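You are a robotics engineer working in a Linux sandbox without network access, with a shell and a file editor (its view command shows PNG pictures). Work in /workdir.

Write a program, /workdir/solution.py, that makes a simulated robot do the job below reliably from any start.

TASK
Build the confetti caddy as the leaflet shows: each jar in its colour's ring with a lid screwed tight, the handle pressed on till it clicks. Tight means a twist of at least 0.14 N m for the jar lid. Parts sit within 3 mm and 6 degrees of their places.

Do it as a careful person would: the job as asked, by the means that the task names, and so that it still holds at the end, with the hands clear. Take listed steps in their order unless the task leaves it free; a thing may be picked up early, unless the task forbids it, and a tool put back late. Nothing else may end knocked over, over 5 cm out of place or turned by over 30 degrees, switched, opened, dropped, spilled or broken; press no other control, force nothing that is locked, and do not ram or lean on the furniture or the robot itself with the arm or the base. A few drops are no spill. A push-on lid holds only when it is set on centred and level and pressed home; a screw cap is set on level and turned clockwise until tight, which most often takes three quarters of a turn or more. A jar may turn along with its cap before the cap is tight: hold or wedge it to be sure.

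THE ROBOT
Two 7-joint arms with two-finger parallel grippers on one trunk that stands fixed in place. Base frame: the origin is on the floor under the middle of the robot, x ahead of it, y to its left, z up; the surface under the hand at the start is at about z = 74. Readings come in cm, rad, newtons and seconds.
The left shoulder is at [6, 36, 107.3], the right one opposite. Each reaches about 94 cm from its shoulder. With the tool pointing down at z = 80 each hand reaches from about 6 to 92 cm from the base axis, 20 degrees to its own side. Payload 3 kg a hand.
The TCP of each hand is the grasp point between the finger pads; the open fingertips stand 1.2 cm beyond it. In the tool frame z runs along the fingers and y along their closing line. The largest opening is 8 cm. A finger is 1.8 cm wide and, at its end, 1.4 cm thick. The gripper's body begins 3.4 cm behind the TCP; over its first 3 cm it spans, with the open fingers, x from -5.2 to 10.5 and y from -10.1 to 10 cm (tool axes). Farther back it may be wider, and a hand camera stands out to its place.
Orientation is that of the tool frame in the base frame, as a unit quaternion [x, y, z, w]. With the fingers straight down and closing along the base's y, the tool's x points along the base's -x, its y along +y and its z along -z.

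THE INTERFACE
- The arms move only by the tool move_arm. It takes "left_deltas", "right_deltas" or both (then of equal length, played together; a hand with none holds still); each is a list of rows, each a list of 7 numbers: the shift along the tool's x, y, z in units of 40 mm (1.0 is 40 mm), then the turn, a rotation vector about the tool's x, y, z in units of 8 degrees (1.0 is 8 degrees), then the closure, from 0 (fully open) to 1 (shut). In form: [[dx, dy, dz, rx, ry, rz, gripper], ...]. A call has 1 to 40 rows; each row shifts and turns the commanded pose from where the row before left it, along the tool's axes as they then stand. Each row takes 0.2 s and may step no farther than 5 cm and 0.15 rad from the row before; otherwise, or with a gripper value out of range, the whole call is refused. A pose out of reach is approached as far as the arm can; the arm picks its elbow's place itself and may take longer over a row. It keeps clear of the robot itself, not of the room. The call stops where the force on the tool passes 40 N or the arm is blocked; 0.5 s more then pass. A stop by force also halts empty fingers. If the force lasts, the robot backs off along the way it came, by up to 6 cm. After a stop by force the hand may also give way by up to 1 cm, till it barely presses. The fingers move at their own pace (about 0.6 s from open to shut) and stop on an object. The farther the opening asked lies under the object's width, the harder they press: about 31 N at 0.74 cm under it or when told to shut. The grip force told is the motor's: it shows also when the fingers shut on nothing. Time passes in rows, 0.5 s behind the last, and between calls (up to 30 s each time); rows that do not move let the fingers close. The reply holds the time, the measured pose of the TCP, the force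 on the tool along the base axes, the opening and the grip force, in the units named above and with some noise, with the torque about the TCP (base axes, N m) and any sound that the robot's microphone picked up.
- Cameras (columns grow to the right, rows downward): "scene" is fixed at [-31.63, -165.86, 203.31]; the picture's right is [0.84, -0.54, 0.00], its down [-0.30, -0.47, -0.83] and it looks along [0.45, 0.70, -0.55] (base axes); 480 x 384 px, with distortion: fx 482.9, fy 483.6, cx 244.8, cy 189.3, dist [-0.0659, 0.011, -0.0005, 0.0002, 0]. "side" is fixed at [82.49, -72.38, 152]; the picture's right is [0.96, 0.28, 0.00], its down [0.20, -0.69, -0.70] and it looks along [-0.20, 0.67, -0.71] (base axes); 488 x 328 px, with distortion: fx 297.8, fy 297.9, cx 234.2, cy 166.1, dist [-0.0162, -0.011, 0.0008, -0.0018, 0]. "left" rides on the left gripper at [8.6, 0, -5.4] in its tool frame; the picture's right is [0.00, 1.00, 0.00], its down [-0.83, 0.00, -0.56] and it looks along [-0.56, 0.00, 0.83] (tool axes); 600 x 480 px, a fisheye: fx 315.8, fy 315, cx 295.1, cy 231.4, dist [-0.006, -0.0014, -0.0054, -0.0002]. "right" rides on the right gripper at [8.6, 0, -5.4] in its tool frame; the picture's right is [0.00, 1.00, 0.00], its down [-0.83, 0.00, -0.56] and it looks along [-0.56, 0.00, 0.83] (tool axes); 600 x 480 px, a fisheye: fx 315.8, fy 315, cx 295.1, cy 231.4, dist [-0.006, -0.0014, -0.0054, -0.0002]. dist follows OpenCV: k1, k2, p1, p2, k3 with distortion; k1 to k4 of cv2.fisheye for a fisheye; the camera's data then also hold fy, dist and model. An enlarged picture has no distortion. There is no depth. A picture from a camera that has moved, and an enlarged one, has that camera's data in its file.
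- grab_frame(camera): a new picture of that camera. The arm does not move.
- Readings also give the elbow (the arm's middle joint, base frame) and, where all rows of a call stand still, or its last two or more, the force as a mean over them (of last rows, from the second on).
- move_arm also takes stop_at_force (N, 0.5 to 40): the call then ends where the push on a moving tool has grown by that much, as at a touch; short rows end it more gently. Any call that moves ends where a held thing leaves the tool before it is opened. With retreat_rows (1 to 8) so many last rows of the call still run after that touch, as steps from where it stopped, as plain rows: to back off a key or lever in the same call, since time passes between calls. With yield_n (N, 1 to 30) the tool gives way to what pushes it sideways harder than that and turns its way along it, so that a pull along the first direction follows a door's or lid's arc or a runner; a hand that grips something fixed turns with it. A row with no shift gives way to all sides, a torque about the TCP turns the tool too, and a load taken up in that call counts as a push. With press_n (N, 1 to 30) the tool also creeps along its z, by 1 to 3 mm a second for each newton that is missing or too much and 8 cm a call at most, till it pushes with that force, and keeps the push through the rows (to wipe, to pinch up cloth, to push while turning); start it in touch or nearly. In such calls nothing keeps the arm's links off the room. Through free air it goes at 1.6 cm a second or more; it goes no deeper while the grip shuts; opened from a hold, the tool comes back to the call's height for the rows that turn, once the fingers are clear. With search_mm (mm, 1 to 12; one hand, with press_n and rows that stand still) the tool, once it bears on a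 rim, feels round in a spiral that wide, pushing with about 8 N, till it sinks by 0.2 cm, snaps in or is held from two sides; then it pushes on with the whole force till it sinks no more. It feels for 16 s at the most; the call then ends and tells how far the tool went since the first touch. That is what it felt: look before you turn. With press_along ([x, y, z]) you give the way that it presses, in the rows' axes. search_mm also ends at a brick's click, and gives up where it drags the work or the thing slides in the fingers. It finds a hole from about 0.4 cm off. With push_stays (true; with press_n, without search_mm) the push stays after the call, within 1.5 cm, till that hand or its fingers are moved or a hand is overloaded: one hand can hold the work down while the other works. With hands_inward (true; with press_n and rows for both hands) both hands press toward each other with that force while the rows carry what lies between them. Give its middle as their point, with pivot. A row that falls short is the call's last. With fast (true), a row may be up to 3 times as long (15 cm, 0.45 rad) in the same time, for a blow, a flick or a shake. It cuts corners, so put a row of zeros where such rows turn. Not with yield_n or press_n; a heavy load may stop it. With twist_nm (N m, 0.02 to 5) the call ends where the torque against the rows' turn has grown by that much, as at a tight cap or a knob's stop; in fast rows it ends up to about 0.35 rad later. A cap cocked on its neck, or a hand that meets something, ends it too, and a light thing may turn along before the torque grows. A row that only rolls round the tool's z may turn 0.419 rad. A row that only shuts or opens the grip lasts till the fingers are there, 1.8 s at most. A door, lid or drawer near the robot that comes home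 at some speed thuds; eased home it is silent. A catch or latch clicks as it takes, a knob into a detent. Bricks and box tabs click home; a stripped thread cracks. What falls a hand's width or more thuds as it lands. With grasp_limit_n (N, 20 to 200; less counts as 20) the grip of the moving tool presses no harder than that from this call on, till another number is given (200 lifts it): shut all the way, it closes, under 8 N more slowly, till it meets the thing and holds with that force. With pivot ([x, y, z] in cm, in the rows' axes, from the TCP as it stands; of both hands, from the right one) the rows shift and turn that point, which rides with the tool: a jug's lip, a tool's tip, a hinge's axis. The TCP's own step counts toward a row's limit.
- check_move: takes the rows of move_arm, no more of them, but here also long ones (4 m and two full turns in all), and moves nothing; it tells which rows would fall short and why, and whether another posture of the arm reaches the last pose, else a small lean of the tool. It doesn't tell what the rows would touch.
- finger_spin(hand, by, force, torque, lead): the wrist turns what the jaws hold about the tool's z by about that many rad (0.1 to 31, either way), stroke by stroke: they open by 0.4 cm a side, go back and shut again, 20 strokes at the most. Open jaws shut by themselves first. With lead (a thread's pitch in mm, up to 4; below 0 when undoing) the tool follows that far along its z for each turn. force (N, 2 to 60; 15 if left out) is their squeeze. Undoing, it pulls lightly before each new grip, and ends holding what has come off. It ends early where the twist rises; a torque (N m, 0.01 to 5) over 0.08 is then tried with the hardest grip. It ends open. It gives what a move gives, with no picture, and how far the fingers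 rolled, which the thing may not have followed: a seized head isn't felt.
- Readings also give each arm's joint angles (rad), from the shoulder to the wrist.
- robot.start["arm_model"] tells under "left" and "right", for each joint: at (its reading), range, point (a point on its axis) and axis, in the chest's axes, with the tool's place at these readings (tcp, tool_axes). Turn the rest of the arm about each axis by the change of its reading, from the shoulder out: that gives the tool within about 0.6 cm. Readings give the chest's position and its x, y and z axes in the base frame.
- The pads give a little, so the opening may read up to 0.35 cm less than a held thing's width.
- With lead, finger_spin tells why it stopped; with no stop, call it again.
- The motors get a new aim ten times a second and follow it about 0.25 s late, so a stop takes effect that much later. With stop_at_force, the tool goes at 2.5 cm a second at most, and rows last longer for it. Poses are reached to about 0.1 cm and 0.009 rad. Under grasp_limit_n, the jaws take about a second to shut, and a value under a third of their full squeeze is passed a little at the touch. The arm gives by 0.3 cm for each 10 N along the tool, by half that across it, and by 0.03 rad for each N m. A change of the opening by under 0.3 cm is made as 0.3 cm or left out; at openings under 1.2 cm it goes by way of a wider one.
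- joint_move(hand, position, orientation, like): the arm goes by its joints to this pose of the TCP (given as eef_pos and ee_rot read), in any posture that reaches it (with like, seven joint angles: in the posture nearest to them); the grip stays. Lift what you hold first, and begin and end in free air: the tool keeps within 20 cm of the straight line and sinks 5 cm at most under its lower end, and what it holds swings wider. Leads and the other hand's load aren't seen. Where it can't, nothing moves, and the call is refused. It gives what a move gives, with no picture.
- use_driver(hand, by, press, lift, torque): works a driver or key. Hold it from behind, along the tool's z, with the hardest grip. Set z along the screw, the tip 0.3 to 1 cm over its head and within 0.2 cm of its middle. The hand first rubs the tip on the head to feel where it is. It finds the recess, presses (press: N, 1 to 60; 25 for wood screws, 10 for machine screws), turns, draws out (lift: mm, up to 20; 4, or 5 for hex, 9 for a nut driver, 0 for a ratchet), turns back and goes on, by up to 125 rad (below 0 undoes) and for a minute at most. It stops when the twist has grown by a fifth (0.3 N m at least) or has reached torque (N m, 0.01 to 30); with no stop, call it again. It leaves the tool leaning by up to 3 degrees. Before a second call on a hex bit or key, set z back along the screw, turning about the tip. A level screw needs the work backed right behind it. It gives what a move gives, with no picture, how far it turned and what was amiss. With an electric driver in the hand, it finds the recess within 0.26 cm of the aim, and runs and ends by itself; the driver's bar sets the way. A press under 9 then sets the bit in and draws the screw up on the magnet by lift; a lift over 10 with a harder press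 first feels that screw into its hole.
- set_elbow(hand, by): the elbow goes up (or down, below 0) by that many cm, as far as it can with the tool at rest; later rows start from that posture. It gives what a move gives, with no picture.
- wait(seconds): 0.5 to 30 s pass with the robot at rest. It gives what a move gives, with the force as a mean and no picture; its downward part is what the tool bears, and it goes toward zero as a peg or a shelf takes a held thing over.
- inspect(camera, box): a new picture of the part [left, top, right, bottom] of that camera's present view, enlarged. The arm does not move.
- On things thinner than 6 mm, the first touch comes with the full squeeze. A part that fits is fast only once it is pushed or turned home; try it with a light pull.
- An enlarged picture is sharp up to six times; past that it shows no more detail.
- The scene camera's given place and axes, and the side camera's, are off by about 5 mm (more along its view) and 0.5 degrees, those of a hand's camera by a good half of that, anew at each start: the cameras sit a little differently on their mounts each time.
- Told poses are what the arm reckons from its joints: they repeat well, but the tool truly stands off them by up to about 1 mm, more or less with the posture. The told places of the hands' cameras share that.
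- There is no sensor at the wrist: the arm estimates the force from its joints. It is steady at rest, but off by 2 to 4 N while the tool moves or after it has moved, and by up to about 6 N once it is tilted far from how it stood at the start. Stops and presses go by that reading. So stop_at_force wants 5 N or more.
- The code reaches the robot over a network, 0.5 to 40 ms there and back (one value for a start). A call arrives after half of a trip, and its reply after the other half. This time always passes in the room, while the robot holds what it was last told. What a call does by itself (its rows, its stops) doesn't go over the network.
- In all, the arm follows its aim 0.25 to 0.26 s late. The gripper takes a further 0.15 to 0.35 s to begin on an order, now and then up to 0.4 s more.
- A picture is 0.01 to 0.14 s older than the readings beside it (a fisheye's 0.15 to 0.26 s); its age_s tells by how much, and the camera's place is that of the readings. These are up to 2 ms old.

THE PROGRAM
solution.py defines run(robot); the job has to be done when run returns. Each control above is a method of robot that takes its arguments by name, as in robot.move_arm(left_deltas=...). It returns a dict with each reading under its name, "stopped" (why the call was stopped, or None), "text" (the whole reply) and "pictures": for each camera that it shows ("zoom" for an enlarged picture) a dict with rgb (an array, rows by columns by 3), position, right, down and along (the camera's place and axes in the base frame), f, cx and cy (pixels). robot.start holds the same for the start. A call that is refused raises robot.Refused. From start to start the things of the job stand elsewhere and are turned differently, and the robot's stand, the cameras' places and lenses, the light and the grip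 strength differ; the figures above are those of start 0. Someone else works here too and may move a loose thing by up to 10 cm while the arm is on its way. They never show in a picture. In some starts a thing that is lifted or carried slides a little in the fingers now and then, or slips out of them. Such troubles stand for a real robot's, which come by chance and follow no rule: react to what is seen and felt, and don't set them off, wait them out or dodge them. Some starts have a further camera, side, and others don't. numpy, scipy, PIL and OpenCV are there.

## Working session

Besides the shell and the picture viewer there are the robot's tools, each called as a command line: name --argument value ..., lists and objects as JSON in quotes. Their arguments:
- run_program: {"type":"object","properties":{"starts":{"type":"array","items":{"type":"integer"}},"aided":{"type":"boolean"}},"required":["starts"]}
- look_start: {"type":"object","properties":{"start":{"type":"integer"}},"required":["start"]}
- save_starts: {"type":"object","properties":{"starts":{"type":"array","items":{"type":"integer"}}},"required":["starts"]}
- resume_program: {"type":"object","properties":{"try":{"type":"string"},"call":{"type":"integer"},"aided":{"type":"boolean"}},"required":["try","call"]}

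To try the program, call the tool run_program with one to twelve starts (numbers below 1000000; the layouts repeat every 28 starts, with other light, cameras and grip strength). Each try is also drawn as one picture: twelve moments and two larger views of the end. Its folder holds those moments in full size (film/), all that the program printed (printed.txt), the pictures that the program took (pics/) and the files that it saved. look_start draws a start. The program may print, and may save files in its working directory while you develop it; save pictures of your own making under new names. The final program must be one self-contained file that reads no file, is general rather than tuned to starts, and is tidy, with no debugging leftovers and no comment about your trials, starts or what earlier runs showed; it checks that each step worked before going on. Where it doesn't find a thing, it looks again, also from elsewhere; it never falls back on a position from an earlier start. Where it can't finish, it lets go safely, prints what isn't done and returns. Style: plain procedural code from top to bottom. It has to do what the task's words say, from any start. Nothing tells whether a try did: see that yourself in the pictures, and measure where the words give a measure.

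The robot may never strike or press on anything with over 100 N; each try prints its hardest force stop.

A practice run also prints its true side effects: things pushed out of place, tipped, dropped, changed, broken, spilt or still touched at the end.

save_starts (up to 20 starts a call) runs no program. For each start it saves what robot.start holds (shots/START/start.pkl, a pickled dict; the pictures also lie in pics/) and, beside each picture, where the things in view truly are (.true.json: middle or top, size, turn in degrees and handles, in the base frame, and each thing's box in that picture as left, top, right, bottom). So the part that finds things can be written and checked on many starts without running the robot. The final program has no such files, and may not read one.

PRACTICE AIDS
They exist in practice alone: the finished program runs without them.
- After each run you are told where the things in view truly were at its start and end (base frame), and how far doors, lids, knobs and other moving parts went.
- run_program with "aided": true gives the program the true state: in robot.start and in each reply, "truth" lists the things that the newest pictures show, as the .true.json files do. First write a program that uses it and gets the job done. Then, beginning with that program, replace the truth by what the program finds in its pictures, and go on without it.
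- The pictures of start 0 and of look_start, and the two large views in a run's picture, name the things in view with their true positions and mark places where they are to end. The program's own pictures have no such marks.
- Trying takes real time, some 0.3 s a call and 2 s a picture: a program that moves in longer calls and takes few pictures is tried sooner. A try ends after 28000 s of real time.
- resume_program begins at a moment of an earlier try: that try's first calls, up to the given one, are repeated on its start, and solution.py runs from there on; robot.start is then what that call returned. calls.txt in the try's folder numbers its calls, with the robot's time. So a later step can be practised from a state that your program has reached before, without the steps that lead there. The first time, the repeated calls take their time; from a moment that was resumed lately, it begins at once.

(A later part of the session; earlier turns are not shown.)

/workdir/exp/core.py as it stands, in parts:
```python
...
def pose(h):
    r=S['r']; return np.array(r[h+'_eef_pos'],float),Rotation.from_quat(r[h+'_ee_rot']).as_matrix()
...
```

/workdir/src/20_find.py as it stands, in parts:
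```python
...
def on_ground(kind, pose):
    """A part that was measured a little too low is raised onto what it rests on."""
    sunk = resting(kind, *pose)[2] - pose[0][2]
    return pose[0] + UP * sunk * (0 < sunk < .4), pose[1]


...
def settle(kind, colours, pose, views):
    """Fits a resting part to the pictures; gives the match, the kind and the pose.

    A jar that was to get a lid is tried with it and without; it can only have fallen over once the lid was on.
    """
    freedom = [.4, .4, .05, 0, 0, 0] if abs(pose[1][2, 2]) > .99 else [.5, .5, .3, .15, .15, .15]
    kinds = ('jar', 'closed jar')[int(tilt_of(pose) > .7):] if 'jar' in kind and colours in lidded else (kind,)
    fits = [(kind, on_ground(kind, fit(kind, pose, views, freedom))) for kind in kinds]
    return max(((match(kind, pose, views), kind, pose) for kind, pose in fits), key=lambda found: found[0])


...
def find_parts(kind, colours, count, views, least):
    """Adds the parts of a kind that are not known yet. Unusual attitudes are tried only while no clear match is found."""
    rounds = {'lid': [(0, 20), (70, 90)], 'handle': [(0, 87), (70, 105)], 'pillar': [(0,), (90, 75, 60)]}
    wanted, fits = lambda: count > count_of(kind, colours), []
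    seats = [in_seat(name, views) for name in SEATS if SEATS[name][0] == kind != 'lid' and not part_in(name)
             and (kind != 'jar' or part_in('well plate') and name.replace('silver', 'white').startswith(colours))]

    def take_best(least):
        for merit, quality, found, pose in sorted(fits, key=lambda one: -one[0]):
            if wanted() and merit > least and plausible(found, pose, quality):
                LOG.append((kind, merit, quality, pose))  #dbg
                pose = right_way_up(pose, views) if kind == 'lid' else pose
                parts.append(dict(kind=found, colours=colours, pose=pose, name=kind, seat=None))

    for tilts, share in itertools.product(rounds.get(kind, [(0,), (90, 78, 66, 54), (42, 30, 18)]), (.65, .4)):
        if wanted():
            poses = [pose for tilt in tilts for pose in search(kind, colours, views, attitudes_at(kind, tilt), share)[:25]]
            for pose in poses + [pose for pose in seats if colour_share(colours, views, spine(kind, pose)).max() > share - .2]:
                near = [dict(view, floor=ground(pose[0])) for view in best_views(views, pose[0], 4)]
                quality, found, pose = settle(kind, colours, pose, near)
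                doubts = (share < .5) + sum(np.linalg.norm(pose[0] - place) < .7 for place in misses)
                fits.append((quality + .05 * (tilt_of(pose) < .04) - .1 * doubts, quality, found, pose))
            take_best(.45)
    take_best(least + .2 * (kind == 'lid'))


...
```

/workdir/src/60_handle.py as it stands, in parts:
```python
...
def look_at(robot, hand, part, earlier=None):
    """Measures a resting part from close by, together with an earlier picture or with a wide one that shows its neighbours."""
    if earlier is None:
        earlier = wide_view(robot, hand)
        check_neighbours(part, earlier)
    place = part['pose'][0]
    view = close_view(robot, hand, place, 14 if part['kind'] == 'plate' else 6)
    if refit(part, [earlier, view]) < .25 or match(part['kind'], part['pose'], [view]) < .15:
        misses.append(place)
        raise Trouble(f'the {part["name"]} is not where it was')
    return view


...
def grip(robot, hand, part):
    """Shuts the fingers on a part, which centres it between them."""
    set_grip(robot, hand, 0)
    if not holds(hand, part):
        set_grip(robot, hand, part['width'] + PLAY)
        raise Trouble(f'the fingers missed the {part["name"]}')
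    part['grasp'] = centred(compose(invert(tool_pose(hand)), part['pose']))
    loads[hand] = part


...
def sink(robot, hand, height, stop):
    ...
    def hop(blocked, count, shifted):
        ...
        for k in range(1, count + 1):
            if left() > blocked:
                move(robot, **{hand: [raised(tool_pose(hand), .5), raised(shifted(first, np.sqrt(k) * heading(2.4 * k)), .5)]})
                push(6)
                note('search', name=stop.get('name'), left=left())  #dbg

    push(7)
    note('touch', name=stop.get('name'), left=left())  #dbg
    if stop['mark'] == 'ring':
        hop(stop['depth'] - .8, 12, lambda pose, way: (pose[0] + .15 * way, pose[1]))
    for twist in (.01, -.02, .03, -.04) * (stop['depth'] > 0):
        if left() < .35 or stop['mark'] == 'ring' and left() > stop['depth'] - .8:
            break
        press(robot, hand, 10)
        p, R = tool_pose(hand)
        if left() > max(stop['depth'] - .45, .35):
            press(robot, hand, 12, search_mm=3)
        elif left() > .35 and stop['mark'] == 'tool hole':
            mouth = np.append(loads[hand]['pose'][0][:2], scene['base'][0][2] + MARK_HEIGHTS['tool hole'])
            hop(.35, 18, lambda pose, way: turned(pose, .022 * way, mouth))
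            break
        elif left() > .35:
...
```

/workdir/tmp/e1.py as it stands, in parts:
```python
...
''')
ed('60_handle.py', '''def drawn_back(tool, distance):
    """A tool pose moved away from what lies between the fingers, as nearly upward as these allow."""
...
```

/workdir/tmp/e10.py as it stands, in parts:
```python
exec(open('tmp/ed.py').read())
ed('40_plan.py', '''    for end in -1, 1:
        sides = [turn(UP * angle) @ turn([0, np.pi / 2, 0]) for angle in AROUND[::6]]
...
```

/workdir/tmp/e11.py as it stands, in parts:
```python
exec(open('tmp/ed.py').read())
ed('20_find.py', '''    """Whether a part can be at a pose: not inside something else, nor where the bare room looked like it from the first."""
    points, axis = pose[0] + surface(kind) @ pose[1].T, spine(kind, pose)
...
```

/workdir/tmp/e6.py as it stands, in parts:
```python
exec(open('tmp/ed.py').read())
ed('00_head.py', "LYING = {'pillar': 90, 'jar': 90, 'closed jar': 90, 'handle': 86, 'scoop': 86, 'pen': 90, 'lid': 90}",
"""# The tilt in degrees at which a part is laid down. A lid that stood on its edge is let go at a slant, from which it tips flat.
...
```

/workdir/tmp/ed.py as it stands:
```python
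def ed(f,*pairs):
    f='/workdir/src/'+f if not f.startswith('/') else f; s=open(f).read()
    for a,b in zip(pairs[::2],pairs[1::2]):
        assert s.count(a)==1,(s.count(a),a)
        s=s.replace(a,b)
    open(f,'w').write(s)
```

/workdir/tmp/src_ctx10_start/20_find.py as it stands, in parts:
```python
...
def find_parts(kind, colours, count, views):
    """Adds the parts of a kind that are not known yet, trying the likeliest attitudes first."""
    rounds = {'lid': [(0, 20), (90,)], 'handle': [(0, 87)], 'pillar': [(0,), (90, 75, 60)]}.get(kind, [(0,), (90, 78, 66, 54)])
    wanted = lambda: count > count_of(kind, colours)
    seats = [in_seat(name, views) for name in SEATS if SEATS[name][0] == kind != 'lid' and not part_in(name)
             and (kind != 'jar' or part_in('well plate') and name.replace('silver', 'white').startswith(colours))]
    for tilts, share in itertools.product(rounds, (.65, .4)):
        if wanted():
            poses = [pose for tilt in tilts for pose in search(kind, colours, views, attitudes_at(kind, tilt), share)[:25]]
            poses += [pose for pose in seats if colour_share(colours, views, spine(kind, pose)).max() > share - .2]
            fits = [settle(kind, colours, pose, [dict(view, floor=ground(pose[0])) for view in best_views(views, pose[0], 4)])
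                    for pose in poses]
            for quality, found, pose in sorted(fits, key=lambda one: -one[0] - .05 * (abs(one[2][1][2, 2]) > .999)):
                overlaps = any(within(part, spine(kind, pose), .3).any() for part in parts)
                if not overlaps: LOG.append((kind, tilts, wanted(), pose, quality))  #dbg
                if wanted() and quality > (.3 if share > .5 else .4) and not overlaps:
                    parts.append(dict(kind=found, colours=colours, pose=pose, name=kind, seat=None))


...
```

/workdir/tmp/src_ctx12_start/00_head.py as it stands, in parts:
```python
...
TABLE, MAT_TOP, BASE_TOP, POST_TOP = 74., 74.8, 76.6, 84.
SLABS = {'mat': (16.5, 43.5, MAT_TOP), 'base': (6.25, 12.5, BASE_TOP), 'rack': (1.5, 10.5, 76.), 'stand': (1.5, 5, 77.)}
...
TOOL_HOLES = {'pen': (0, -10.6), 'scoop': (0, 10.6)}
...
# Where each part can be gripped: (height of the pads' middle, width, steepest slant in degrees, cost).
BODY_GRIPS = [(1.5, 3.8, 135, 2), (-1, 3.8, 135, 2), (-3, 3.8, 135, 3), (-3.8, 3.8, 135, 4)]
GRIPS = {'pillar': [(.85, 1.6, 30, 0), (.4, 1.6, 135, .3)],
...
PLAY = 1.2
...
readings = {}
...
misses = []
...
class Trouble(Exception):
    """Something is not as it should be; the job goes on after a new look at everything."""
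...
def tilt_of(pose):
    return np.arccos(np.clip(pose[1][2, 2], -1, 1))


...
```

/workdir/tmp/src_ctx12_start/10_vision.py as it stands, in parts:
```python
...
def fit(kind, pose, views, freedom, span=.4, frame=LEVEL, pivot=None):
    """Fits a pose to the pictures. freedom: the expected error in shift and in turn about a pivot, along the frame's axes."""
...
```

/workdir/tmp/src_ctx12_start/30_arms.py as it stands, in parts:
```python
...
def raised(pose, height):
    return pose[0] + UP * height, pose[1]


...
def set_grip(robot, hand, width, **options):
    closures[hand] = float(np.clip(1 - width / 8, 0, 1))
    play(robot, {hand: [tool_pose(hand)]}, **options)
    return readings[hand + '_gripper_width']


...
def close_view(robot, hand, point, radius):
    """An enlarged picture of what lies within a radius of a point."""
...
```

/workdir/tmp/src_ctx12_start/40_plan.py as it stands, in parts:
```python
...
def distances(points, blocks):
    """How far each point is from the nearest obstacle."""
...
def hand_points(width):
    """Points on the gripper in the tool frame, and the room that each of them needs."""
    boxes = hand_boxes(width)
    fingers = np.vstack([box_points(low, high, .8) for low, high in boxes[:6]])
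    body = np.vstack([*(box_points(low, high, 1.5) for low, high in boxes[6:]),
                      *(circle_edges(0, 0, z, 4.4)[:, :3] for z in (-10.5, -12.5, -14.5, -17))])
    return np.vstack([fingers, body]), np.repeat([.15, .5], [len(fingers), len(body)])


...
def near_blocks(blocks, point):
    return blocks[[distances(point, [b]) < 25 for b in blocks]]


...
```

```bash
cd /workdir && export OMP_NUM_THREADS=1; python - <<'E'
exec(open('tmp/ed.py').read())
ed('40_plan.py', "for z in (-10.5, -12.5, -14.5, -17))])", "for z in (-10.5, -12.5, -14.5, -17, -20, -23, -26, -29))])",
   "distances(point, [b]) < 25", "distances(point, [b]) < 33")
ed('00_head.py', "BODY_GRIPS = [(1.5, 3.8, 135, 2), (-1, 3.8, 135, 2), (-3, 3.8, 135, 3), (-3.8, 3.8, 135, 4)]",
   "BODY_GRIPS = [(1.5, 3.8, 135, 2), (-1, 3.8, 135, 2), (-3, 3.8, 157.5, 3), (-3.8, 3.8, 157.5, 4)]")
ed('20_find.py', '''    A jar that was to get a lid is tried with it and without; it can only have fallen over once the lid was on.
''', '''    A jar that was to get a lid is tried with it and without; it can only have fallen over once the lid was on.
    An upright tool is also tried on top of its stand.
''', '''    fits = [(kind, on_ground(kind, fit(kind, pose, views, freedom))) for kind in kinds]
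''', '''    starts = [pose] + [raised(pose, SLABS['stand'][2] - MAT_TOP)] * bool(kind in TOOL_HOLES and tilt_of(pose) < .1)
    fits = [(kind, on_ground(kind, fit(kind, start, views, freedom))) for kind in kinds for start in starts]
''', '''    rounds = {'lid': [(0, 20), (70, 90)], 'handle': [(0, 87), (70, 105)], 'pillar': [(0,), (90, 75, 60)]}
''', '''    rounds = {'lid': [(0, 20), (70, 90)], 'handle': [(0, 87), (70, 105)], 'pillar': [(0,), (90, 75, 60)]}.get(
        kind, [(0, 180), (90, 78, 66, 54), (42, 30, 18)])
''', "itertools.product(rounds.get(kind, [(0,), (90, 78, 66, 54), (42, 30, 18)]), (.65, .4))", "itertools.product(rounds, (.65, .4))",
 "sum(np.linalg.norm(pose[0] - place) < .7 for place in misses)", "sum(np.linalg.norm(pose[0] - p) < .7 and pose[1][:, 2] @ R[:, 2] > 0 for p, R in misses)")
ed('60_handle.py', '''    place = part['pose'][0]
    view = close_view(robot, hand, place, 14 if part['kind'] == 'plate' else 6)
''', '''    expected = part['pose']
    view = close_view(robot, hand, expected[0], 14 if part['kind'] == 'plate' else 6)
''', "misses.append(place)", "misses.append(expected)",
'''        set_grip(robot, hand, part['width'] + PLAY)
        raise Trouble(f'the fingers missed''', '''        set_grip(robot, hand, max(part['width'], readings[hand + '_gripper_width']) + PLAY)
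        misses.append(part['pose'])
        raise Trouble(f'the fingers missed''',
'''    if stop['mark'] == 'ring':
        hop(stop['depth'] - .8, 12, lambda pose, way: (pose[0] + .15 * way, pose[1]))
    for twist in (.01, -.02, .03, -.04) * (stop['depth'] > 0):
        if left() < .35 or stop['mark'] == 'ring' and left() > stop['depth'] - .8:
            break
''', '''    on_plate = stop['depth'] - 1 if stop['mark'] in ('ring', 'tool hole') else np.inf
    hop(on_plate, 16, lambda pose, way: (pose[0] + .14 * way, pose[1]))
    for twist in (.01, -.02, .03, -.04) * (stop['depth'] > 0):
        if not .35 < left() < on_plate:
            break
''')
E
python tmp/rs2.py 037_39:265 037_53:1078 037_53:1113 | cut -c1-250; python tmp/show.py 037_start31 466 386 387 389 405 406
```

```text
037_start53 1078 views 12 10s gone ['pen [-15.1, 33.3, 80.4] 0'] new ['pen [-15.2, 33.3, 82.6] 0'] missing []
037_start53 1113 views 12 11s gone ['pen [-15.2, 33.3, 80.4] 0'] new ['pen [-15.2, 33.3, 82.6] 0'] missing []
037_start39 265 views 12 25s gone [] new [] missing []
```

View /workdir/tmp/m.png

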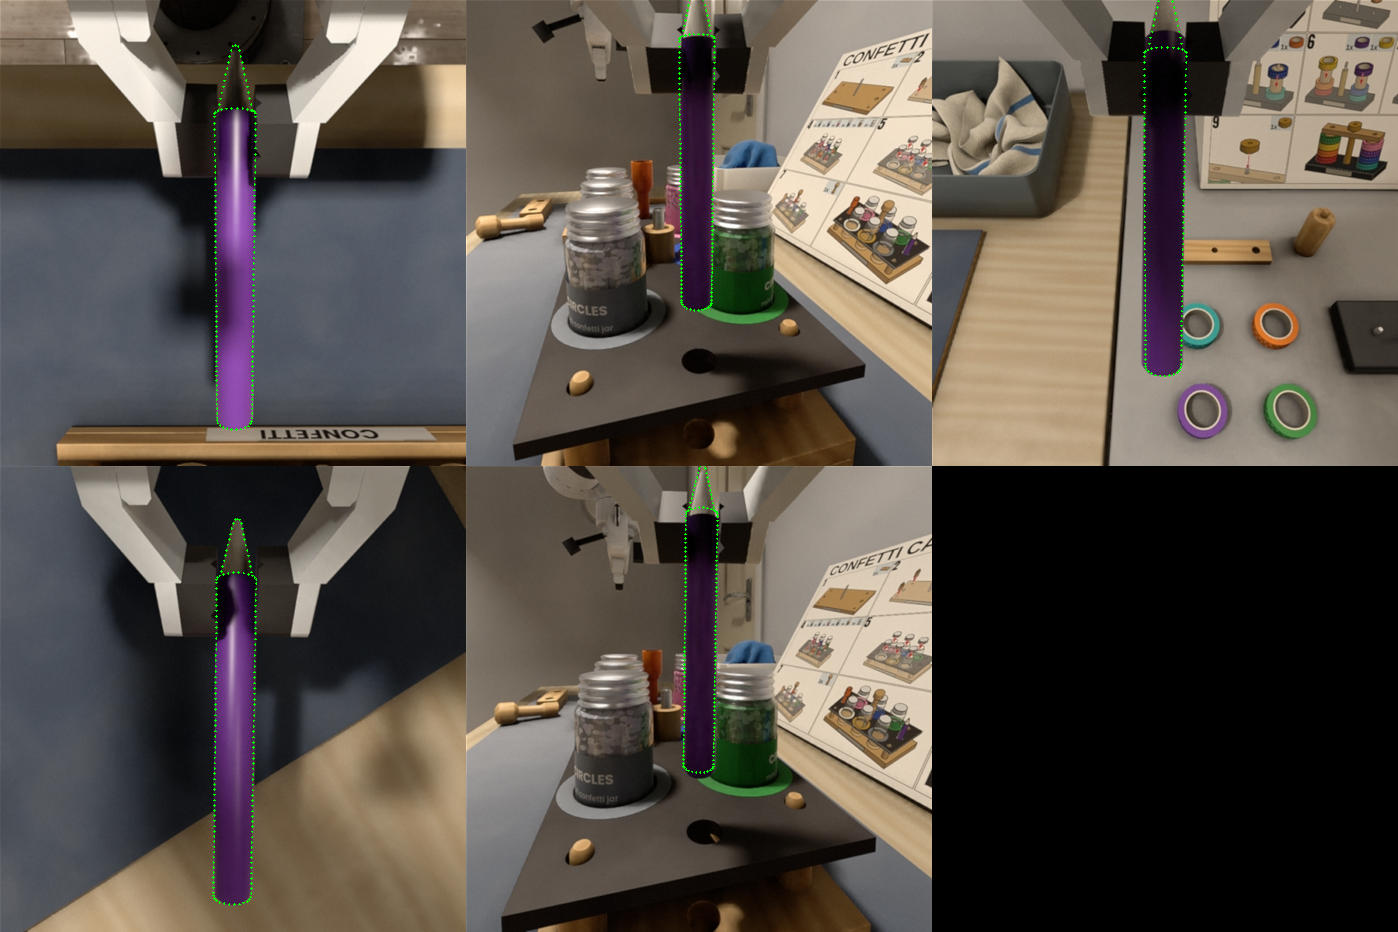

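```bash
cd /workdir && ls && wc -l src/*.py && cat mk.sh && cat tmp/rs.py && cat tmp/rs2.py
```

```text
__pycache__
exp
mk.sh
pics
runs
shots
solution.py
src
start0
tmp
   171 src/00_head.py
   271 src/10_vision.py
   258 src/20_find.py
   135 src/30_arms.py
   303 src/40_plan.py
   153 src/50_survey.py
   276 src/60_handle.py
   273 src/70_job.py
    45 src/90_debug.py
  1885 total
#!/bin/bash
# mk.sh [extra files]: practice build; mk.sh final: build without the logging
if [ "$1" = final ]; then cat src/[0-7]*.py | grep -v '#dbg$' > solution.py; else cat src/*.py "$@" > solution.py; fi
python -m py_compile solution.py && wc -l solution.py
# rs.py RUN call [v]: the survey that ended at or after this call, anew with the present code
exec(open('tmp/dev.py').read()); load_src('00','10','20','30','40','50','60','70')
def resurvey(d,call,verbose=False):
    S=[n for n in notes(d) if n['tag']=='survey']; k=next(i for i,n in enumerate(S) if n['call']>=call)
    n0,v0=replay_survey(d,0); first_look.update(views=v0,parts=list(n0['parts']))
    n,allviews=replay_survey(d,k); old=list(parts); b=scene['base'][0]*[1,1,0]
    if k==0: first_look.update(views=[],parts=[])
    lidded.clear(); lidded.update(p['colours'] for m in S[:k+2] for p in m['parts'] if p['kind']=='closed jar'); lidded.update((m['name'].split()[0].replace('silver','white'),)+(('wood',) if 'gold' in m['name'] else ()) for m in notes(d) if m['tag']=='way' and 0 and m['call']<call)
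    lidded.update((m['way']['stop']['name'].split()[0].replace('silver','white'),)+(('wood',) if 'gold' in m['way']['stop']['name'] else ()) for m in notes(d) if m['tag']=='way' and m['way']['stop']['mark']=='jar' and m['call']<n['call'])
    parts[:]=[p for p in old if p['seat']]; LOG.clear(); t=time.time()
    for m in range(12,len(allviews)+1,12):
        views=allviews[:m]
        if not count_of('plate',()): find_plate(views)
        for kind,colours,count in STOCK: find_parts(kind,colours,count,views,[.34,.29,.23][m//12-1])
        if all(count_of(kind, colours) >= count for kind, colours, count in STOCK): break
    name_jars(views)
    txt=lambda p:'%s %s %d'%(p['kind'] if 'jar' not in p['kind'] else p['name']+'*'*('closed' in p['kind']),(p['pose'][0]-b).round(1).tolist(),np.degrees(tilt_of(p['pose'])))
    differs=lambda A,B:[txt(p) for p in A if not any(p['kind']==q['kind'] and np.linalg.norm(p['pose'][0]-q['pose'][0])<.5 for q in B)]
    print(d,n['call'],'views',m,'%.0fs'%(time.time()-t),'gone',differs(old,parts),'new',differs(parts,old),'missing',[kind for kind,c,m in STOCK if count_of(kind,c)<m],flush=True)
    if verbose:
        for l in LOG:
            if l[0]==verbose or verbose=='all' and l[0]!='plate': print('   ',l[0],(l[3][0]-b).round(1),l[3][1][:,2].round(2),'%.2f %.2f'%l[1:3])
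    return n,views
if __name__=='__main__' and len(sys.argv)>2: resurvey(sys.argv[1],int(sys.argv[2]),sys.argv[3] if len(sys.argv)>3 else False)
import sys; argv=sys.argv[1:]; sys.argv=sys.argv[:1]
exec(open('tmp/rs.py').read())
import multiprocessing as mp
cv2.setNumThreads(1)
def job(a):
    d,c=a.split(':'); resurvey(d.replace('_','_start'),int(c))
with mp.Pool(2,maxtasksperchild=1) as p: p.map(job,argv,1)
```

```bash
cd /workdir && cat src/00_head.py src/10_vision.py
```

```text
"""Builds the confetti caddy: pillars, well plate, jars, lids, scoop, pen and handle, in the leaflet's order.

Lengths are in cm, angles in rad unless a name or comment says degrees. A pose is (position, rotation matrix);
a turned part's z axis points to its upper end.
"""
import contextlib
import functools
import itertools

import cv2
import numpy as np
from scipy.optimize import differential_evolution, least_squares
from scipy.spatial.transform import Rotation

HANDS = ('left', 'right')
SIDE = {'left': 1, 'right': -1}
OTHER = {'left': 'right', 'right': 'left'}
UP = np.array([0., 0., 1.])
LEVEL = np.eye(3)
DOWN = np.diag([-1., 1., -1.])
SHOULDERS = {'left': np.array([6, 36, 107.3]), 'right': np.array([6, -36, 107.3])}
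PARKED = {hand: (np.array([60., 54 * SIDE[hand], 99]), DOWN) for hand in HANDS}
FOLDED = 22.5
CAMERA_PLACE = np.array([8.6, 0, -5.4])
CAMERA_AXES = np.array([[0, 1, 0], [-.827, 0, -.562], [-.562, 0, .827]])

TABLE, MAT_TOP, BASE_TOP, POST_TOP = 74., 74.8, 76.6, 84.
SLABS = {'mat': (16.5, 43.5, MAT_TOP), 'base': (6.25, 12.5, BASE_TOP), 'rack': (1.5, 10.5, 76.), 'stand': (1.5, 5, 77.)}
# What stands behind the mat, from the mat's middle: (front, right end, left end, top). Two bins, and the leaflet in steps.
BACKDROP = [(18.3, -90, -24.6, 82.3), (19.8, 25, 90, 82.3), *[(21.5 + 1.1 * i, -90, 90, 76 + 2 * i) for i in range(10)],
            (32.5, -90, 90, 130)]
PILLAR_HOLES = [(4.5, -9.8), (4.5, 9.8), (-4.5, -10.7), (-4.5, 10.7)]
TOOL_HOLES = {'pen': (0, -10.6), 'scoop': (0, 10.6)}
RINGS = {'pink': (3.4, 6.2), 'blue': (3.4, 0), 'green': (3.4, -6.2),
         'white': (-3.4, 6.2), 'gold': (-3.4, 0), 'silver': (-3.4, -6.2)}

# What the cameras see of each turned part: (radius, height) from its lower end to its upper end.
LOOKS = {name: np.array(profile, float) for name, profile in {
    'pillar': [(0, -2.4), (.25, -2.4), (.39, -2.15), (.39, -1.5), (.8, -1.5), (.8, 1.5), (.39, 1.5), (.39, 2.15),
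               (.25, 2.4), (0, 2.4)],
    'jar': [(0, -4.28), (1.87, -4.28), (1.9, -3.16), (1.91, 1.44), (1.8, 3.1), (1.37, 3.54), (1.37, 4.13), (0, 4.13)],
    'closed jar': [(0, -4.28), (1.87, -4.28), (1.9, -3.16), (1.91, 1.44), (1.8, 3.1), (1.69, 3.5), (1.6, 4.8), (0, 4.8)],
    'lid': [(0, -.68), (1.69, -.68), (1.6, .62), (0, .62)],
    'hollow': [(1.3, .68), (1.3, -.55), (0, -.55)],
    'scoop': [(0, -5.2), (.55, -5.2), (.55, 2), (1.05, 2.9), (1.05, 5.2), (.92, 5.2), (.92, 3), (0, 3)],
    'pen': [(0, -5.6), (.58, -5.6), (.58, 3.9), (.5, 3.9), (.1, 5.6), (0, 5.6)],
    'post': [(0, -1.8), (.4, -1.8), (.4, -.25), (.28, 0), (0, 0)],
    'handle': [(0, -2), (.42, -2), (.42, -3.97), (1.1, -3.97), (1.1, -2.22), (.8, -1.55), (.8, 1.18), (1.5, 1.84),
               (1.5, 3.48), (1.3, 3.73), (.6, 4.08), (0, 4.08)]}.items()}

# Weakens changes of brightness against changes of colour, so that shadows count for less.
SHADELESS = (np.eye(3) - .6 / 3).astype(np.float32)
# Tints (see tint) as they differ from that of the base's wood, and which of them each kind of part shows.
TINTS = {'mat': (-.3, .49), 'table': (-.11, .15), 'wood': (.03, -.08), 'white': (-.17, .35), 'gold': (.08, -1.15),
         'pink': (.22, .52), 'blue': (-.5, .9), 'green': (-.7, -.1), 'orange': (.55, -1.3), 'purple': (.6, 1.3)}
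LENGTHS = {'pillar': 4.8, 'jar': 8.8, 'closed jar': 9.2, 'lid': 1.4, 'scoop': 10.4, 'pen': 11.2, 'handle': 8.2}

# The room that each part takes, as cylinders: (radius, from height, to height).
BULK = {'pillar': [(.8, -1.5, 1.5), (.39, -2.4, 2.4)], 'jar': [(1.9, -4.4, 3.1), (1.7, 3.1, 3.3), (1.5, 3.3, 4.4)],
        'closed jar': [(1.9, -4.4, 3.1), (1.7, 3.1, 4.85)],
        'lid': [(1.7, -.7, .7)], 'scoop': [(.55, -5.2, 2.4), (1.05, 2.9, 5.2)], 'pen': [(.58, -5.6, 5.6)],
        'handle': [(1.1, -4, -2.1), (.8, -2.1, 1.6), (1.5, 1.8, 3.55), (1.1, 3.55, 4.05)], 'plate': [(1.1, 0, 2.2)]}
# Where each part can be gripped: (height of the pads' middle, width, steepest slant in degrees, cost).
BODY_GRIPS = [(1.5, 3.8, 135, 2), (-1, 3.8, 135, 2), (-3, 3.8, 157.5, 3), (-3.8, 3.8, 157.5, 4)]
GRIPS = {'pillar': [(.85, 1.6, 30, 0), (.4, 1.6, 135, .3)],
         'jar': [(4.4, 3, 7.5, 0), (4.58, 3, 22.5, .1), (4.8, 3, 52.5, .3), *BODY_GRIPS],
         'closed jar': [(4.65, 3.4, 7.5, 0), (4.85, 3.4, 22.5, .3), (5, 3.4, 52.5, 1), *BODY_GRIPS],
         'lid': [(.5, 3.4, 7.5, 0), (.7, 3.4, 22.5, .3), (.85, 3.4, 45, 1)],
         'scoop': [(4.2, 2.1, 112.5, 0)], 'pen': [(3, 1.16, 112.5, 0), (3.6, 1.16, 45, .5)],
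         'handle': [(2.75, 3, 135, 0), (0, 1.6, 135, .5), (-3, 2.2, 135, 1.5)],
         'plate': [(1.3, 2.2, 7.5, 0), (1.55, 2.2, 30, .2)]}
# Where a lying part can be gripped at a pinch: (height, leeway of that, width, slant either way, turn about the fingers).
TIGHT_GRIPS = {'pillar': [(0, 1.5, 1.6, 45, 0), (2.7, .15, .8, 30, 0), (-2.7, .15, .8, 30, 0), (0, .6, 4.8, 8, 90)],
               'jar': [(-.8, 3.3, 3.8, 45, 0)], 'closed jar': [(-.8, 3.3, 3.8, 45, 0)], 'pen': [(-1, 4, 1.16, 45, 0)],
               'scoop': [(-1.8, 3, 1.1, 45, 0), (4.2, .6, 2.1, 45, 0)], 'lid': [(0, .3, 3.4, 60, 0)],
               'handle': [(2.75, .8, 3, 45, 0), (-.2, .4, 1.6, 45, 0), (-3.3, .5, 2.2, 45, 0)]}
# The tilt in degrees at which a part is laid down. A lid that stood on its edge is let go at a slant, from which it tips flat.
LYING = {'pillar': 90, 'jar': 90, 'closed jar': 90, 'handle': 86, 'scoop': 86, 'pen': 90, 'lid': 45}
AROUND = np.arange(24) * np.pi / 12
PLAY = 1.2
REGRASP = 4
LID_ON_JAR = 4.15

# The seats, in the leaflet's order: (what fits, place on the base, height of the seated part, depth, what marks it).
SEATS = {**{f'pillar {i + 1}': ('pillar', place, 78.1, .9, 'pin hole') for i, place in enumerate(PILLAR_HOLES)},
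         'well plate': ('plate', (0, 0), 80.2, 4.4, 'pins'),
         **{f'{colour} jar': ('jar', place, 81., 3.7, 'ring') for colour, place in RINGS.items()},
         **{f'{colour} lid': ('lid', place, 85.5, .7, 'jar') for colour, place in RINGS.items()},
         'scoop': ('scoop', TOOL_HOLES['scoop'], 80.8, 4.6, 'tool hole'),
         'pen': ('pen', TOOL_HOLES['pen'], 81.2, 4.6, 'tool hole'),
         'handle': ('handle', (0, 0), 86.4, 1.6, 'post')}
MARK_HEIGHTS = {'pin hole': 0, 'ring': 3.6, 'tool hole': 3.6, 'jar': 4.4, 'post': 7.2}

# The loose parts besides the well plate: (kind, tints, number).
STOCK = [('scoop', ('orange',), 1), ('pen', ('purple', 'pink'), 1), ('jar', ('pink',), 1), ('jar', ('blue',), 1),
         ('jar', ('green',), 1), ('jar', ('gold', 'wood'), 1), ('jar', ('white',), 2), ('lid', ('white',), 6),
         ('handle', ('wood',), 1), ('pillar', ('wood',), 4)]

mounts = {hand: np.zeros(6) for hand in HANDS}
readings = {}
scene = {}
parts = []
first_look = dict(views=[], parts=[])
misses = []
lidded = set()
loads = {}
sounds = []
closures = {hand: 0. for hand in HANDS}


class Trouble(Exception):
    """Something is not as it should be; the job goes on after a new look at everything."""


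# ---------------------------------------------------------------- geometry

def unit(v):
    return v / (np.linalg.norm(v, axis=-1, keepdims=True) + 1e-12)


def turn(vector):
    return Rotation.from_rotvec(vector).as_matrix()


def compose(a, b):
    return a[0] + a[1] @ b[0], a[1] @ b[1]


def invert(pose):
    return -pose[1].T @ pose[0], pose[1].T


def turned(pose, vector, pivot):
    return pivot + turn(vector) @ (pose[0] - pivot), turn(vector) @ pose[1]


def heading(angle):
    return np.array([np.cos(angle), np.sin(angle), 0])


def tipped(tilt, bearing):
    """The rotation that leans the upward axis by tilt toward a bearing."""
    return turn(tilt * np.cross(UP, heading(bearing)))


def swing(start, end):
    """The shortest turn from one direction to another, as a rotation vector."""
    return unit(np.cross(start, end)) * np.arccos(np.clip(start @ end, -1, 1))


def tilt_of(pose):
    return np.arccos(np.clip(pose[1][2, 2], -1, 1))


def hand_boxes(width):
    """The gripper as boxes (lowest corner, highest corner) in the tool frame; the first six are the fingers."""
    fingers = [(.9, 1.4, -.65, 1.15), (1, 2, -1.6, -.65), (1.05, 2.6, -3.4, -1.6)]
    boxes = [[(-x, min(s * width / 2, s * (width / 2 + thick)), low), (x, max(s * width / 2, s * (width / 2 + thick)), high)]
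             for x, thick, low, high in fingers for s in (-1, 1)]
    boxes += [[(-1.6, -10.3, -4.8), (1.6, 10.3, -3.4)], [(-2, -10.3, -11.3), (2, 10.3, -4.8)],
              [(-5.2, -1.6, -10.5), (-2, 1.6, -4.3)], [(7.3, -1.5, -8.3), (10.7, 1.5, -4.5)],
              [(2, -1, -10), (7.5, 1, -6.5)]]
    return np.array(boxes, float)


def box_points(low, high, spacing):
    axes = [np.linspace(a, b, int((b - a) / spacing) + 2) for a, b in zip(low, high)]
    points = np.stack(np.meshgrid(*axes), -1).reshape(-1, 3)
    return points[((points == low) | (points == high)).any(1)]


# ---------------------------------------------------------------- pictures and model edges

def make_view(picture, hand, width):
    """A hand camera's picture with its geometry; what the gripper hides is blanked."""
    view = dict(hand=hand, told_eye=np.array(picture['position'], float), rgb=np.ascontiguousarray(picture['rgb']),
                told_axes=np.array([picture[k] for k in ('right', 'down', 'along')], float),
                f=(picture['f'], picture.get('fy', picture['f'])), middle=(picture['cx'], picture['cy']),
                fisheye=picture['dist'].tolist() if picture.get('model') == 'fisheye' else None, floor=0, fields={})
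    apply_mount(view)
    hidden = (picture['rgb'].max(2) == 0).astype(np.uint8) * bool(view['fisheye'])
    hidden = cv2.dilate(cv2.morphologyEx(hidden, cv2.MORPH_OPEN, np.ones((9, 9))), np.ones((9, 9)))
    palm = [[(-1.6, y, -4.8), (1.6, y + 2, -3.4)] for y in range(-10, 10, 2)]
    for low, high in [*hand_boxes(width)[:6], *np.array(palm)]:
        corners = view['told_eye'] + (box_points(low, high, 9) - CAMERA_PLACE) @ CAMERA_AXES.T @ view['told_axes']
        cover(hidden, view, corners)
    view['smooth'] = cv2.GaussianBlur(np.float32(view['rgb']), (0, 0), .7 if view['fisheye'] else 1.2)
    view['smooth'][hidden > 0] = np.nan
    return view


def cover(mask, view, points):
    cv2.fillConvexPoly(mask, cv2.convexHull(np.clip(project(view, points), -2e4, 2e4).astype(np.int32)), 1)


def apply_mount(view):
    """Corrects the told camera pose by the measured error of the camera's mount."""
    error = mounts[view['hand']]
    view['eye'] = view['told_eye'] + error[:3] @ view['told_axes']
    view['axes'] = turn(error[3:]).T @ view['told_axes']


def project(view, points):
    q = (points - view['eye']).astype(np.float32) @ view['axes'].T.astype(np.float32)
    x, y, z = q[..., 0], q[..., 1], q[..., 2]
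    if view['fisheye']:
        k1, k2, k3, k4 = view['fisheye']
        r = np.sqrt(x * x + y * y) + 1e-6
        t = np.minimum(np.arctan2(r, z), 1.3)
        s = t * t
        scale = t * (1 + s * (k1 + s * (k2 + s * (k3 + s * k4)))) / r
    else:
        scale = 1 / np.maximum(z, .01)
    return np.stack([x * scale * view['f'][0] + view['middle'][0], y * scale * view['f'][1] + view['middle'][1]], -1)


def sample(image, pixels, outside=np.nan, blend=cv2.INTER_LINEAR):
    flat = pixels.reshape(-1, 2).astype(np.float32)
    padded = np.resize(flat, (len(flat) // 1000 + 1, 1000, 2))
    values = cv2.remap(image, padded, None, blend, borderValue=(outside,) * 4)
    return values.reshape(-1, *image.shape[2:])[:len(flat)].reshape(pixels.shape[:-1] + image.shape[2:])


def circle_edges(x, y, z, radius, count=24):
    a = np.arange(count) * 2 * np.pi / count
    out = np.stack([np.cos(a), np.sin(a), 0 * a], 1)
    return np.hstack([[x, y, z] + radius * out, np.cross(UP, out)])


def rectangle_edges(half_x, half_y, z):
    along_y = [[s * half_x, y, z, 0, 1, 0] for s in (-1, 1) for y in np.linspace(-.9, .9, 16) * half_y]
    along_x = [[x, s * half_y, z, 1, 0, 0] for s in (-1, 1) for x in np.linspace(-.8, .8, 8) * half_x]
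    return np.array(along_y + along_x, float)


HOLE_EDGES = ([circle_edges(x, y, 0, .42) for x, y in PILLAR_HOLES]
              + [circle_edges(x, y, 0, .65) for x, y in TOOL_HOLES.values()])
FLAT_EDGES = {name: rectangle_edges(x, y, 0) for name, (x, y, _) in SLABS.items()}
FLAT_EDGES['base'] = np.vstack([FLAT_EDGES['base'], *HOLE_EDGES])
FLAT_EDGES['ring'] = np.vstack([circle_edges(0, 0, 0, 2.04), circle_edges(0, 0, 0, 2.75)])
FLAT_EDGES['plate'] = np.vstack([FLAT_EDGES['ring'] + [x, y, 0, 0, 0, 0] for x, y in RINGS.values()])
FLAT_EDGES['pin hole'], FLAT_EDGES['tool hole'] = circle_edges(0, 0, 0, .42), circle_edges(0, 0, 0, .71)


@functools.cache
def surface(kind):
    """Points on a part, in its own frame."""
    points = [circle_edges(0, 0, z, radius, 16)[:, :3] for radius, low, high in BULK[kind]
              for z in np.linspace(low, high, int((high - low) / .5) + 2)]
    return np.vstack(points + [box_points((-6.25, -12.5, -.6), (6.25, 12.5, 0), 1.5)] * (kind == 'plate'))


def radius_at(profile, heights):
    outer = profile[np.argmin(profile[:, 1]):np.argmax(profile[:, 1]) + 2]
    return np.interp(heights, np.maximum.accumulate(outer[:, 1]) + np.arange(len(outer)) * 1e-6, outer[:, 0], 0, 0)


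def turned_edges(kind, eye, spacing):
    """The outline and the sharp rims that an eye sees of a turned shape, as points and tangents."""
    profile = LOOKS[kind]
    far, bearing = np.hypot(eye[0], eye[1]) + 1e-6, np.arctan2(eye[1], eye[0])
    steps = np.diff(profile, axis=0)
    normals = unit(steps[:, ::-1] * [1, -1])
    facing = lambda i, j, a: normals[i, 0] * (far * np.cos(a) - profile[j, 0]) + normals[i, 1] * (eye[2] - profile[j, 1]) > 0
    found = []
    for i, ((r, h), step, (out, up)) in enumerate(zip(profile, steps, normals)):
        length = np.linalg.norm(step)
        cosine = (r * out - up * (eye[2] - h)) / (out * far) if out > .01 else 2
        if abs(cosine) < 1:
            count = int(length * np.hypot(far, (eye[2] - h) * .5) / np.hypot(far, eye[2] - h) / spacing + .5)
            found += [[r + step[0] * t, h + step[1] * t, side * np.arccos(cosine), step[0] / length, step[1] / length, 0]
                      for t in (np.arange(count) + .5) / max(count, 1) for side in (-1, 1)]
        if i and r > 0:
            a = np.linspace(-np.pi, np.pi, max(8, int(2 * np.pi * r / spacing)), endpoint=False) + .1
            before, after = facing(i - 1, i, a), facing(i, i, a)
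            convex = steps[i - 1, 0] * step[1] - steps[i - 1, 1] * step[0] > 0
            crease = before & after & ('jar' in kind or normals[i - 1] @ normals[i] < .3)
            found += [[r, h, x, 0, 0, 1] for x in a[crease | (convex & (before != after))]]
    r, h, a, t_out, t_up, t_round = np.array(found).T[..., None]
    out = np.hstack([np.cos(a + bearing), np.sin(a + bearing), 0 * a])
    points = r * out + h * UP
    ray = points[:, None] + unit(eye - points)[:, None] * np.geomspace(.15, 9, 24)[:, None]
    inside = np.hypot(ray[..., 0], ray[..., 1]) < radius_at(profile, ray[..., 2]) - .03
    return np.hstack([points, t_out * out + t_up * UP + t_round * np.cross(UP, out)])[~inside.any(1)]


def edges(kind, pose, view, spacing=.25):
    """The edges of a part that a view should show; what is sunk into a hole is left out."""
    p, R = pose
    local = FLAT_EDGES[kind] if kind in FLAT_EDGES else turned_edges(kind, (view['eye'] - p) @ R, spacing)
    points, tangents = p + local[:, :3] @ R.T, local[:, 3:] @ R.T
    shown = points[:, 2] > min(view['floor'], p[2]) - .3
    return points[shown], tangents[shown]


def edge_offsets(view, points, tangents, span):
    """How far the nearest strong edge of the picture lies from each model edge, in which direction, and its weight."""
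    across = unit(np.cross(points - view['eye'], tangents))
    pixel = np.linalg.norm(points - view['eye'], axis=1) / view['f'][0]
    reach = np.maximum(span, 2.5 * pixel)
    t = np.linspace(-1, 1, 33)
    line = points[:, None] + (reach[:, None] * t)[..., None] * across[:, None]
    step = (np.maximum(pixel, span / 16)[:, None] * across)[:, None]
    slide = (np.maximum(1.5 * pixel, .05)[:, None] * tangents)[:, None]
    read = lambda shift: sample(view['smooth'], project(view, line + shift))
    change = np.linalg.norm(sum(read(k * slide + step) - read(k * slide - step) for k in (-1, 0, 1)) @ SHADELESS, axis=2) / 3
    change = np.where(np.isfinite(change).all(1, keepdims=True), change, 0)
    peak = (change[:, 1:-1] >= change[:, :-2]) & (change[:, 1:-1] > change[:, 2:])
    merit = peak * np.sqrt(change[:, 1:-1]) * (1 - .5 * t[1:-1] ** 2)
    i, n = merit.argmax(1) + 1, np.arange(len(points))
    a, b, c = change[n, i - 1], change[n, i], change[n, i + 1]
    offset = reach * (t[i] + np.clip((a - c) / (2 * np.minimum(a - 2 * b + c, -1e-6)), -.5, .5) / 16)
    faint = 3 + .06 * np.nan_to_num(read(0)[n, i]).mean(1)
    weight = (merit.max(1) > 0) * b ** 2 / (b ** 2 + faint ** 2) / (1 + (2 * offset / reach) ** 2) ** 2
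    return offset, across, weight / (8 * np.hypot(.5 * pixel, .02) ** 2)


def fit(kind, pose, views, freedom, span=.4, frame=LEVEL, pivot=None):
    """Fits a pose to the pictures. freedom: the expected error in shift and in turn about a pivot, along the frame's axes."""
    (p, R), pivot = pose, pose[0] if pivot is None else pivot
    basis = np.kron(np.eye(2), frame) * freedom
    state = change = np.zeros(6)
    for reach in [span, span, *np.geomspace(span, .1, 7)]:
        normal, target = np.eye(6), -state
        for view in views:
            points, tangents = edges(kind, (p, R), view)
            offset, across, weight = edge_offsets(view, points, tangents, reach)
            rows = np.hstack([across, np.cross(points - pivot - change[:3], across)]) @ basis
            normal, target = normal + (rows.T * weight) @ rows, target + (rows.T * weight) @ offset
        state = state + np.linalg.solve(normal, target)
        change = basis @ state
        p, R = turned(pose, change[3:], pivot)
        p = p + change[:3]
    return p, R


def edge_field(view, blur):
    """The direction of the picture's edges as a doubled angle; its length is near 1000 on a clear edge."""
    blur = round(max(blur, 1.) * 2) / 2
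    if blur not in view['fields']:
        smooth = cv2.GaussianBlur(np.log(np.float32(view['rgb']) + 10) @ SHADELESS, (0, 0), blur)
        gx, gy = (cv2.Sobel(smooth, -1, *order, scale=blur / 8) for order in ((1, 0), (0, 1)))
        xx, yy, xy = (gx * gx).sum(2), (gy * gy).sum(2), (gx * gy).sum(2)
        field = np.dstack([xx - yy, 2 * xy]) / (xx + yy + .03 ** 2)[..., None]
        view['fields'][blur] = np.int16(1000 * field * np.isfinite(view['smooth'][..., :1]))
    return view['fields'][blur]


def edge_scores(view, kind, R, centres, blur):
    """How well the picture's edges match the part at each of some neighbouring places (1 at best)."""
    middle = centres.mean(0)
    points, tangents = edges(kind, (middle, R), view, .3 + 1.5 * blur)
    du, dv = unit(project(view, points + .1 * tangents) - project(view, points)).T
    field = edge_field(view, blur * view['f'][0] / np.linalg.norm(middle - view['eye']))
    found = sample(field, project(view, centres[:, None] + (points - middle)), 0)
    return (found[..., 0] @ (dv * dv - du * du) - found[..., 1] @ (2 * du * dv)) / (1000 * len(points))


def share_seen(kind, pose, view):
    return np.isfinite(sample(view['smooth'], project(view, edges(kind, pose, view)[0]))[:, 0]).mean()


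def match(kind, pose, views):
    """How well the edges of a part at this pose show in the pictures: near 0 by chance, 1 at best."""
    total = sum(edge_scores(view, kind, pose[1], pose[0][None], .07)[0] for view in views)
    return total / max(sum(share_seen(kind, pose, view) for view in views), .4 * min(len(views), 3), .4)


def flat_grid(middle, half_x, half_y, step):
    xs, ys = (np.arange(-int(half / step), int(half / step) + 1) * step for half in (half_x, half_y))
    return middle + np.stack(np.broadcast_arrays(xs[:, None], ys, 0), -1)


def lock_on(kind, pose, views, reach, step=.12, turns=(LEVEL,), frame=LEVEL):
    """Shifts a pose along a frame's x and y, by reach at most, and turns it to where its edges match the pictures best."""
    centres = pose[0] + flat_grid(0, reach, reach, step).reshape(-1, 3) @ frame.T
    scores = np.array([sum(edge_scores(view, kind, R @ pose[1], centres, step) for view in views) for R in turns])
    which, where = np.unravel_index(scores.argmax(), scores.shape)
    return centres[where], turns[which] @ pose[1]


def tint(rgb):
    """Colour without brightness: log(red / green) and log(blue / green)."""
    logs = np.log(rgb + 3)
    return logs[..., ::2] - logs[..., 1:2]


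def middle_value(values):
    """The median over the first axis, leaving out what is not seen."""
    ordered, count = np.sort(values, 0), np.isfinite(values).sum(0, keepdims=True)
    return np.take_along_axis(ordered, count // 2, 0)[0]


def find_slab(name, views, middle, half_x, half_y, yaws):
    """Finds the blue mat on the wooden table, or a wooden slab on the mat, by its size."""
    size_x, size_y, top = SLABS[name]
    step, best = .25, (-np.inf, None)
    for yaw in yaws:
        places = flat_grid(0, half_x + 3, half_y + 3, step) @ turn(UP * yaw).T + [*middle[:2], top]
        colours = [tint(sample(view['smooth'], project(view, places))) for view in views]
        warmth = middle_value(np.array([c[..., 0] - c[..., 1] for c in colours]))
        neutral = np.nanpercentile(warmth, [10, 90]).mean()
        warm = np.nan_to_num(np.clip((warmth - neutral) * 4, -1, 1)) * (-1 if name == 'mat' else 1)
        sizes = [(int(2 * (size_y + m) / step) | 1, int(2 * (size_x + m) / step) | 1) for m in (-1.5, 0, 1.5)]
        core, slab, around = (cv2.boxFilter(warm, -1, size, normalize=False, borderType=cv2.BORDER_CONSTANT) for size in sizes)
        areas = np.diff(np.prod(sizes, 1))
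        score = ((slab - core) / areas[0] - (around - slab) / areas[1]) / 2
        if score.max() > best[0]:
            best = score.max(), (places.reshape(-1, 3)[score.argmax()], turn(UP * yaw))
    return best[1], best[0]


def calibrate(views, base):
    """Finds the base's pose and the mount errors of both hand cameras from views of the base's holes."""
    holes = np.array([(x, y, 0) for x, y in [*PILLAR_HOLES, *TOOL_HOLES.values()]], float)
    sights = []
    for view in views:
        seen = np.isfinite(sample(view['smooth'], project(view, base[0] + holes @ base[1].T))[:, 0])
        if seen.sum() >= 4:
            pose = lock_on('base', base, [view], 2, .2, turn(np.arange(-.1, .11, .02)[:, None] * UP))
            pose = fit('base', pose, [view], [.5, .5, .5, .01, .01, .02], .35)
            if match('base', pose, [view]) > .6:
                sights.append((view, holes[seen], (pose[0] + holes[seen] @ pose[1].T - view['eye']) @ view['axes'].T))
    spread = np.array(([.3] * 3 + [.007] * 3) * 2 + [3, 3, .03, .1])

    def misfit(x):
        errors = [x / spread]
        for view, local, sight in sights:
            mount = x[6 * HANDS.index(view['hand']):][:6]
            places = base[0] + x[12:15] + local @ (turn(UP * x[15]) @ base[1]).T
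            expected = ((places - view['told_eye']) @ view['told_axes'].T - mount[:3]) @ turn(mount[3:])
            errors.append(np.cross(unit(sight), expected).ravel() / (.12 if view['fisheye'] else .08))
        return np.concatenate(errors)

    x = least_squares(misfit, np.zeros(16), x_scale=spread, loss='soft_l1', f_scale=2).x
    mounts.update(left=x[:6], right=x[6:12])
    for view in views:
        apply_mount(view)
    counts = [sum(view['hand'] == hand for view, _, _ in sights) for hand in HANDS]
    return (base[0] + x[12:15], turn(UP * x[15]) @ base[1]), min(counts)
```

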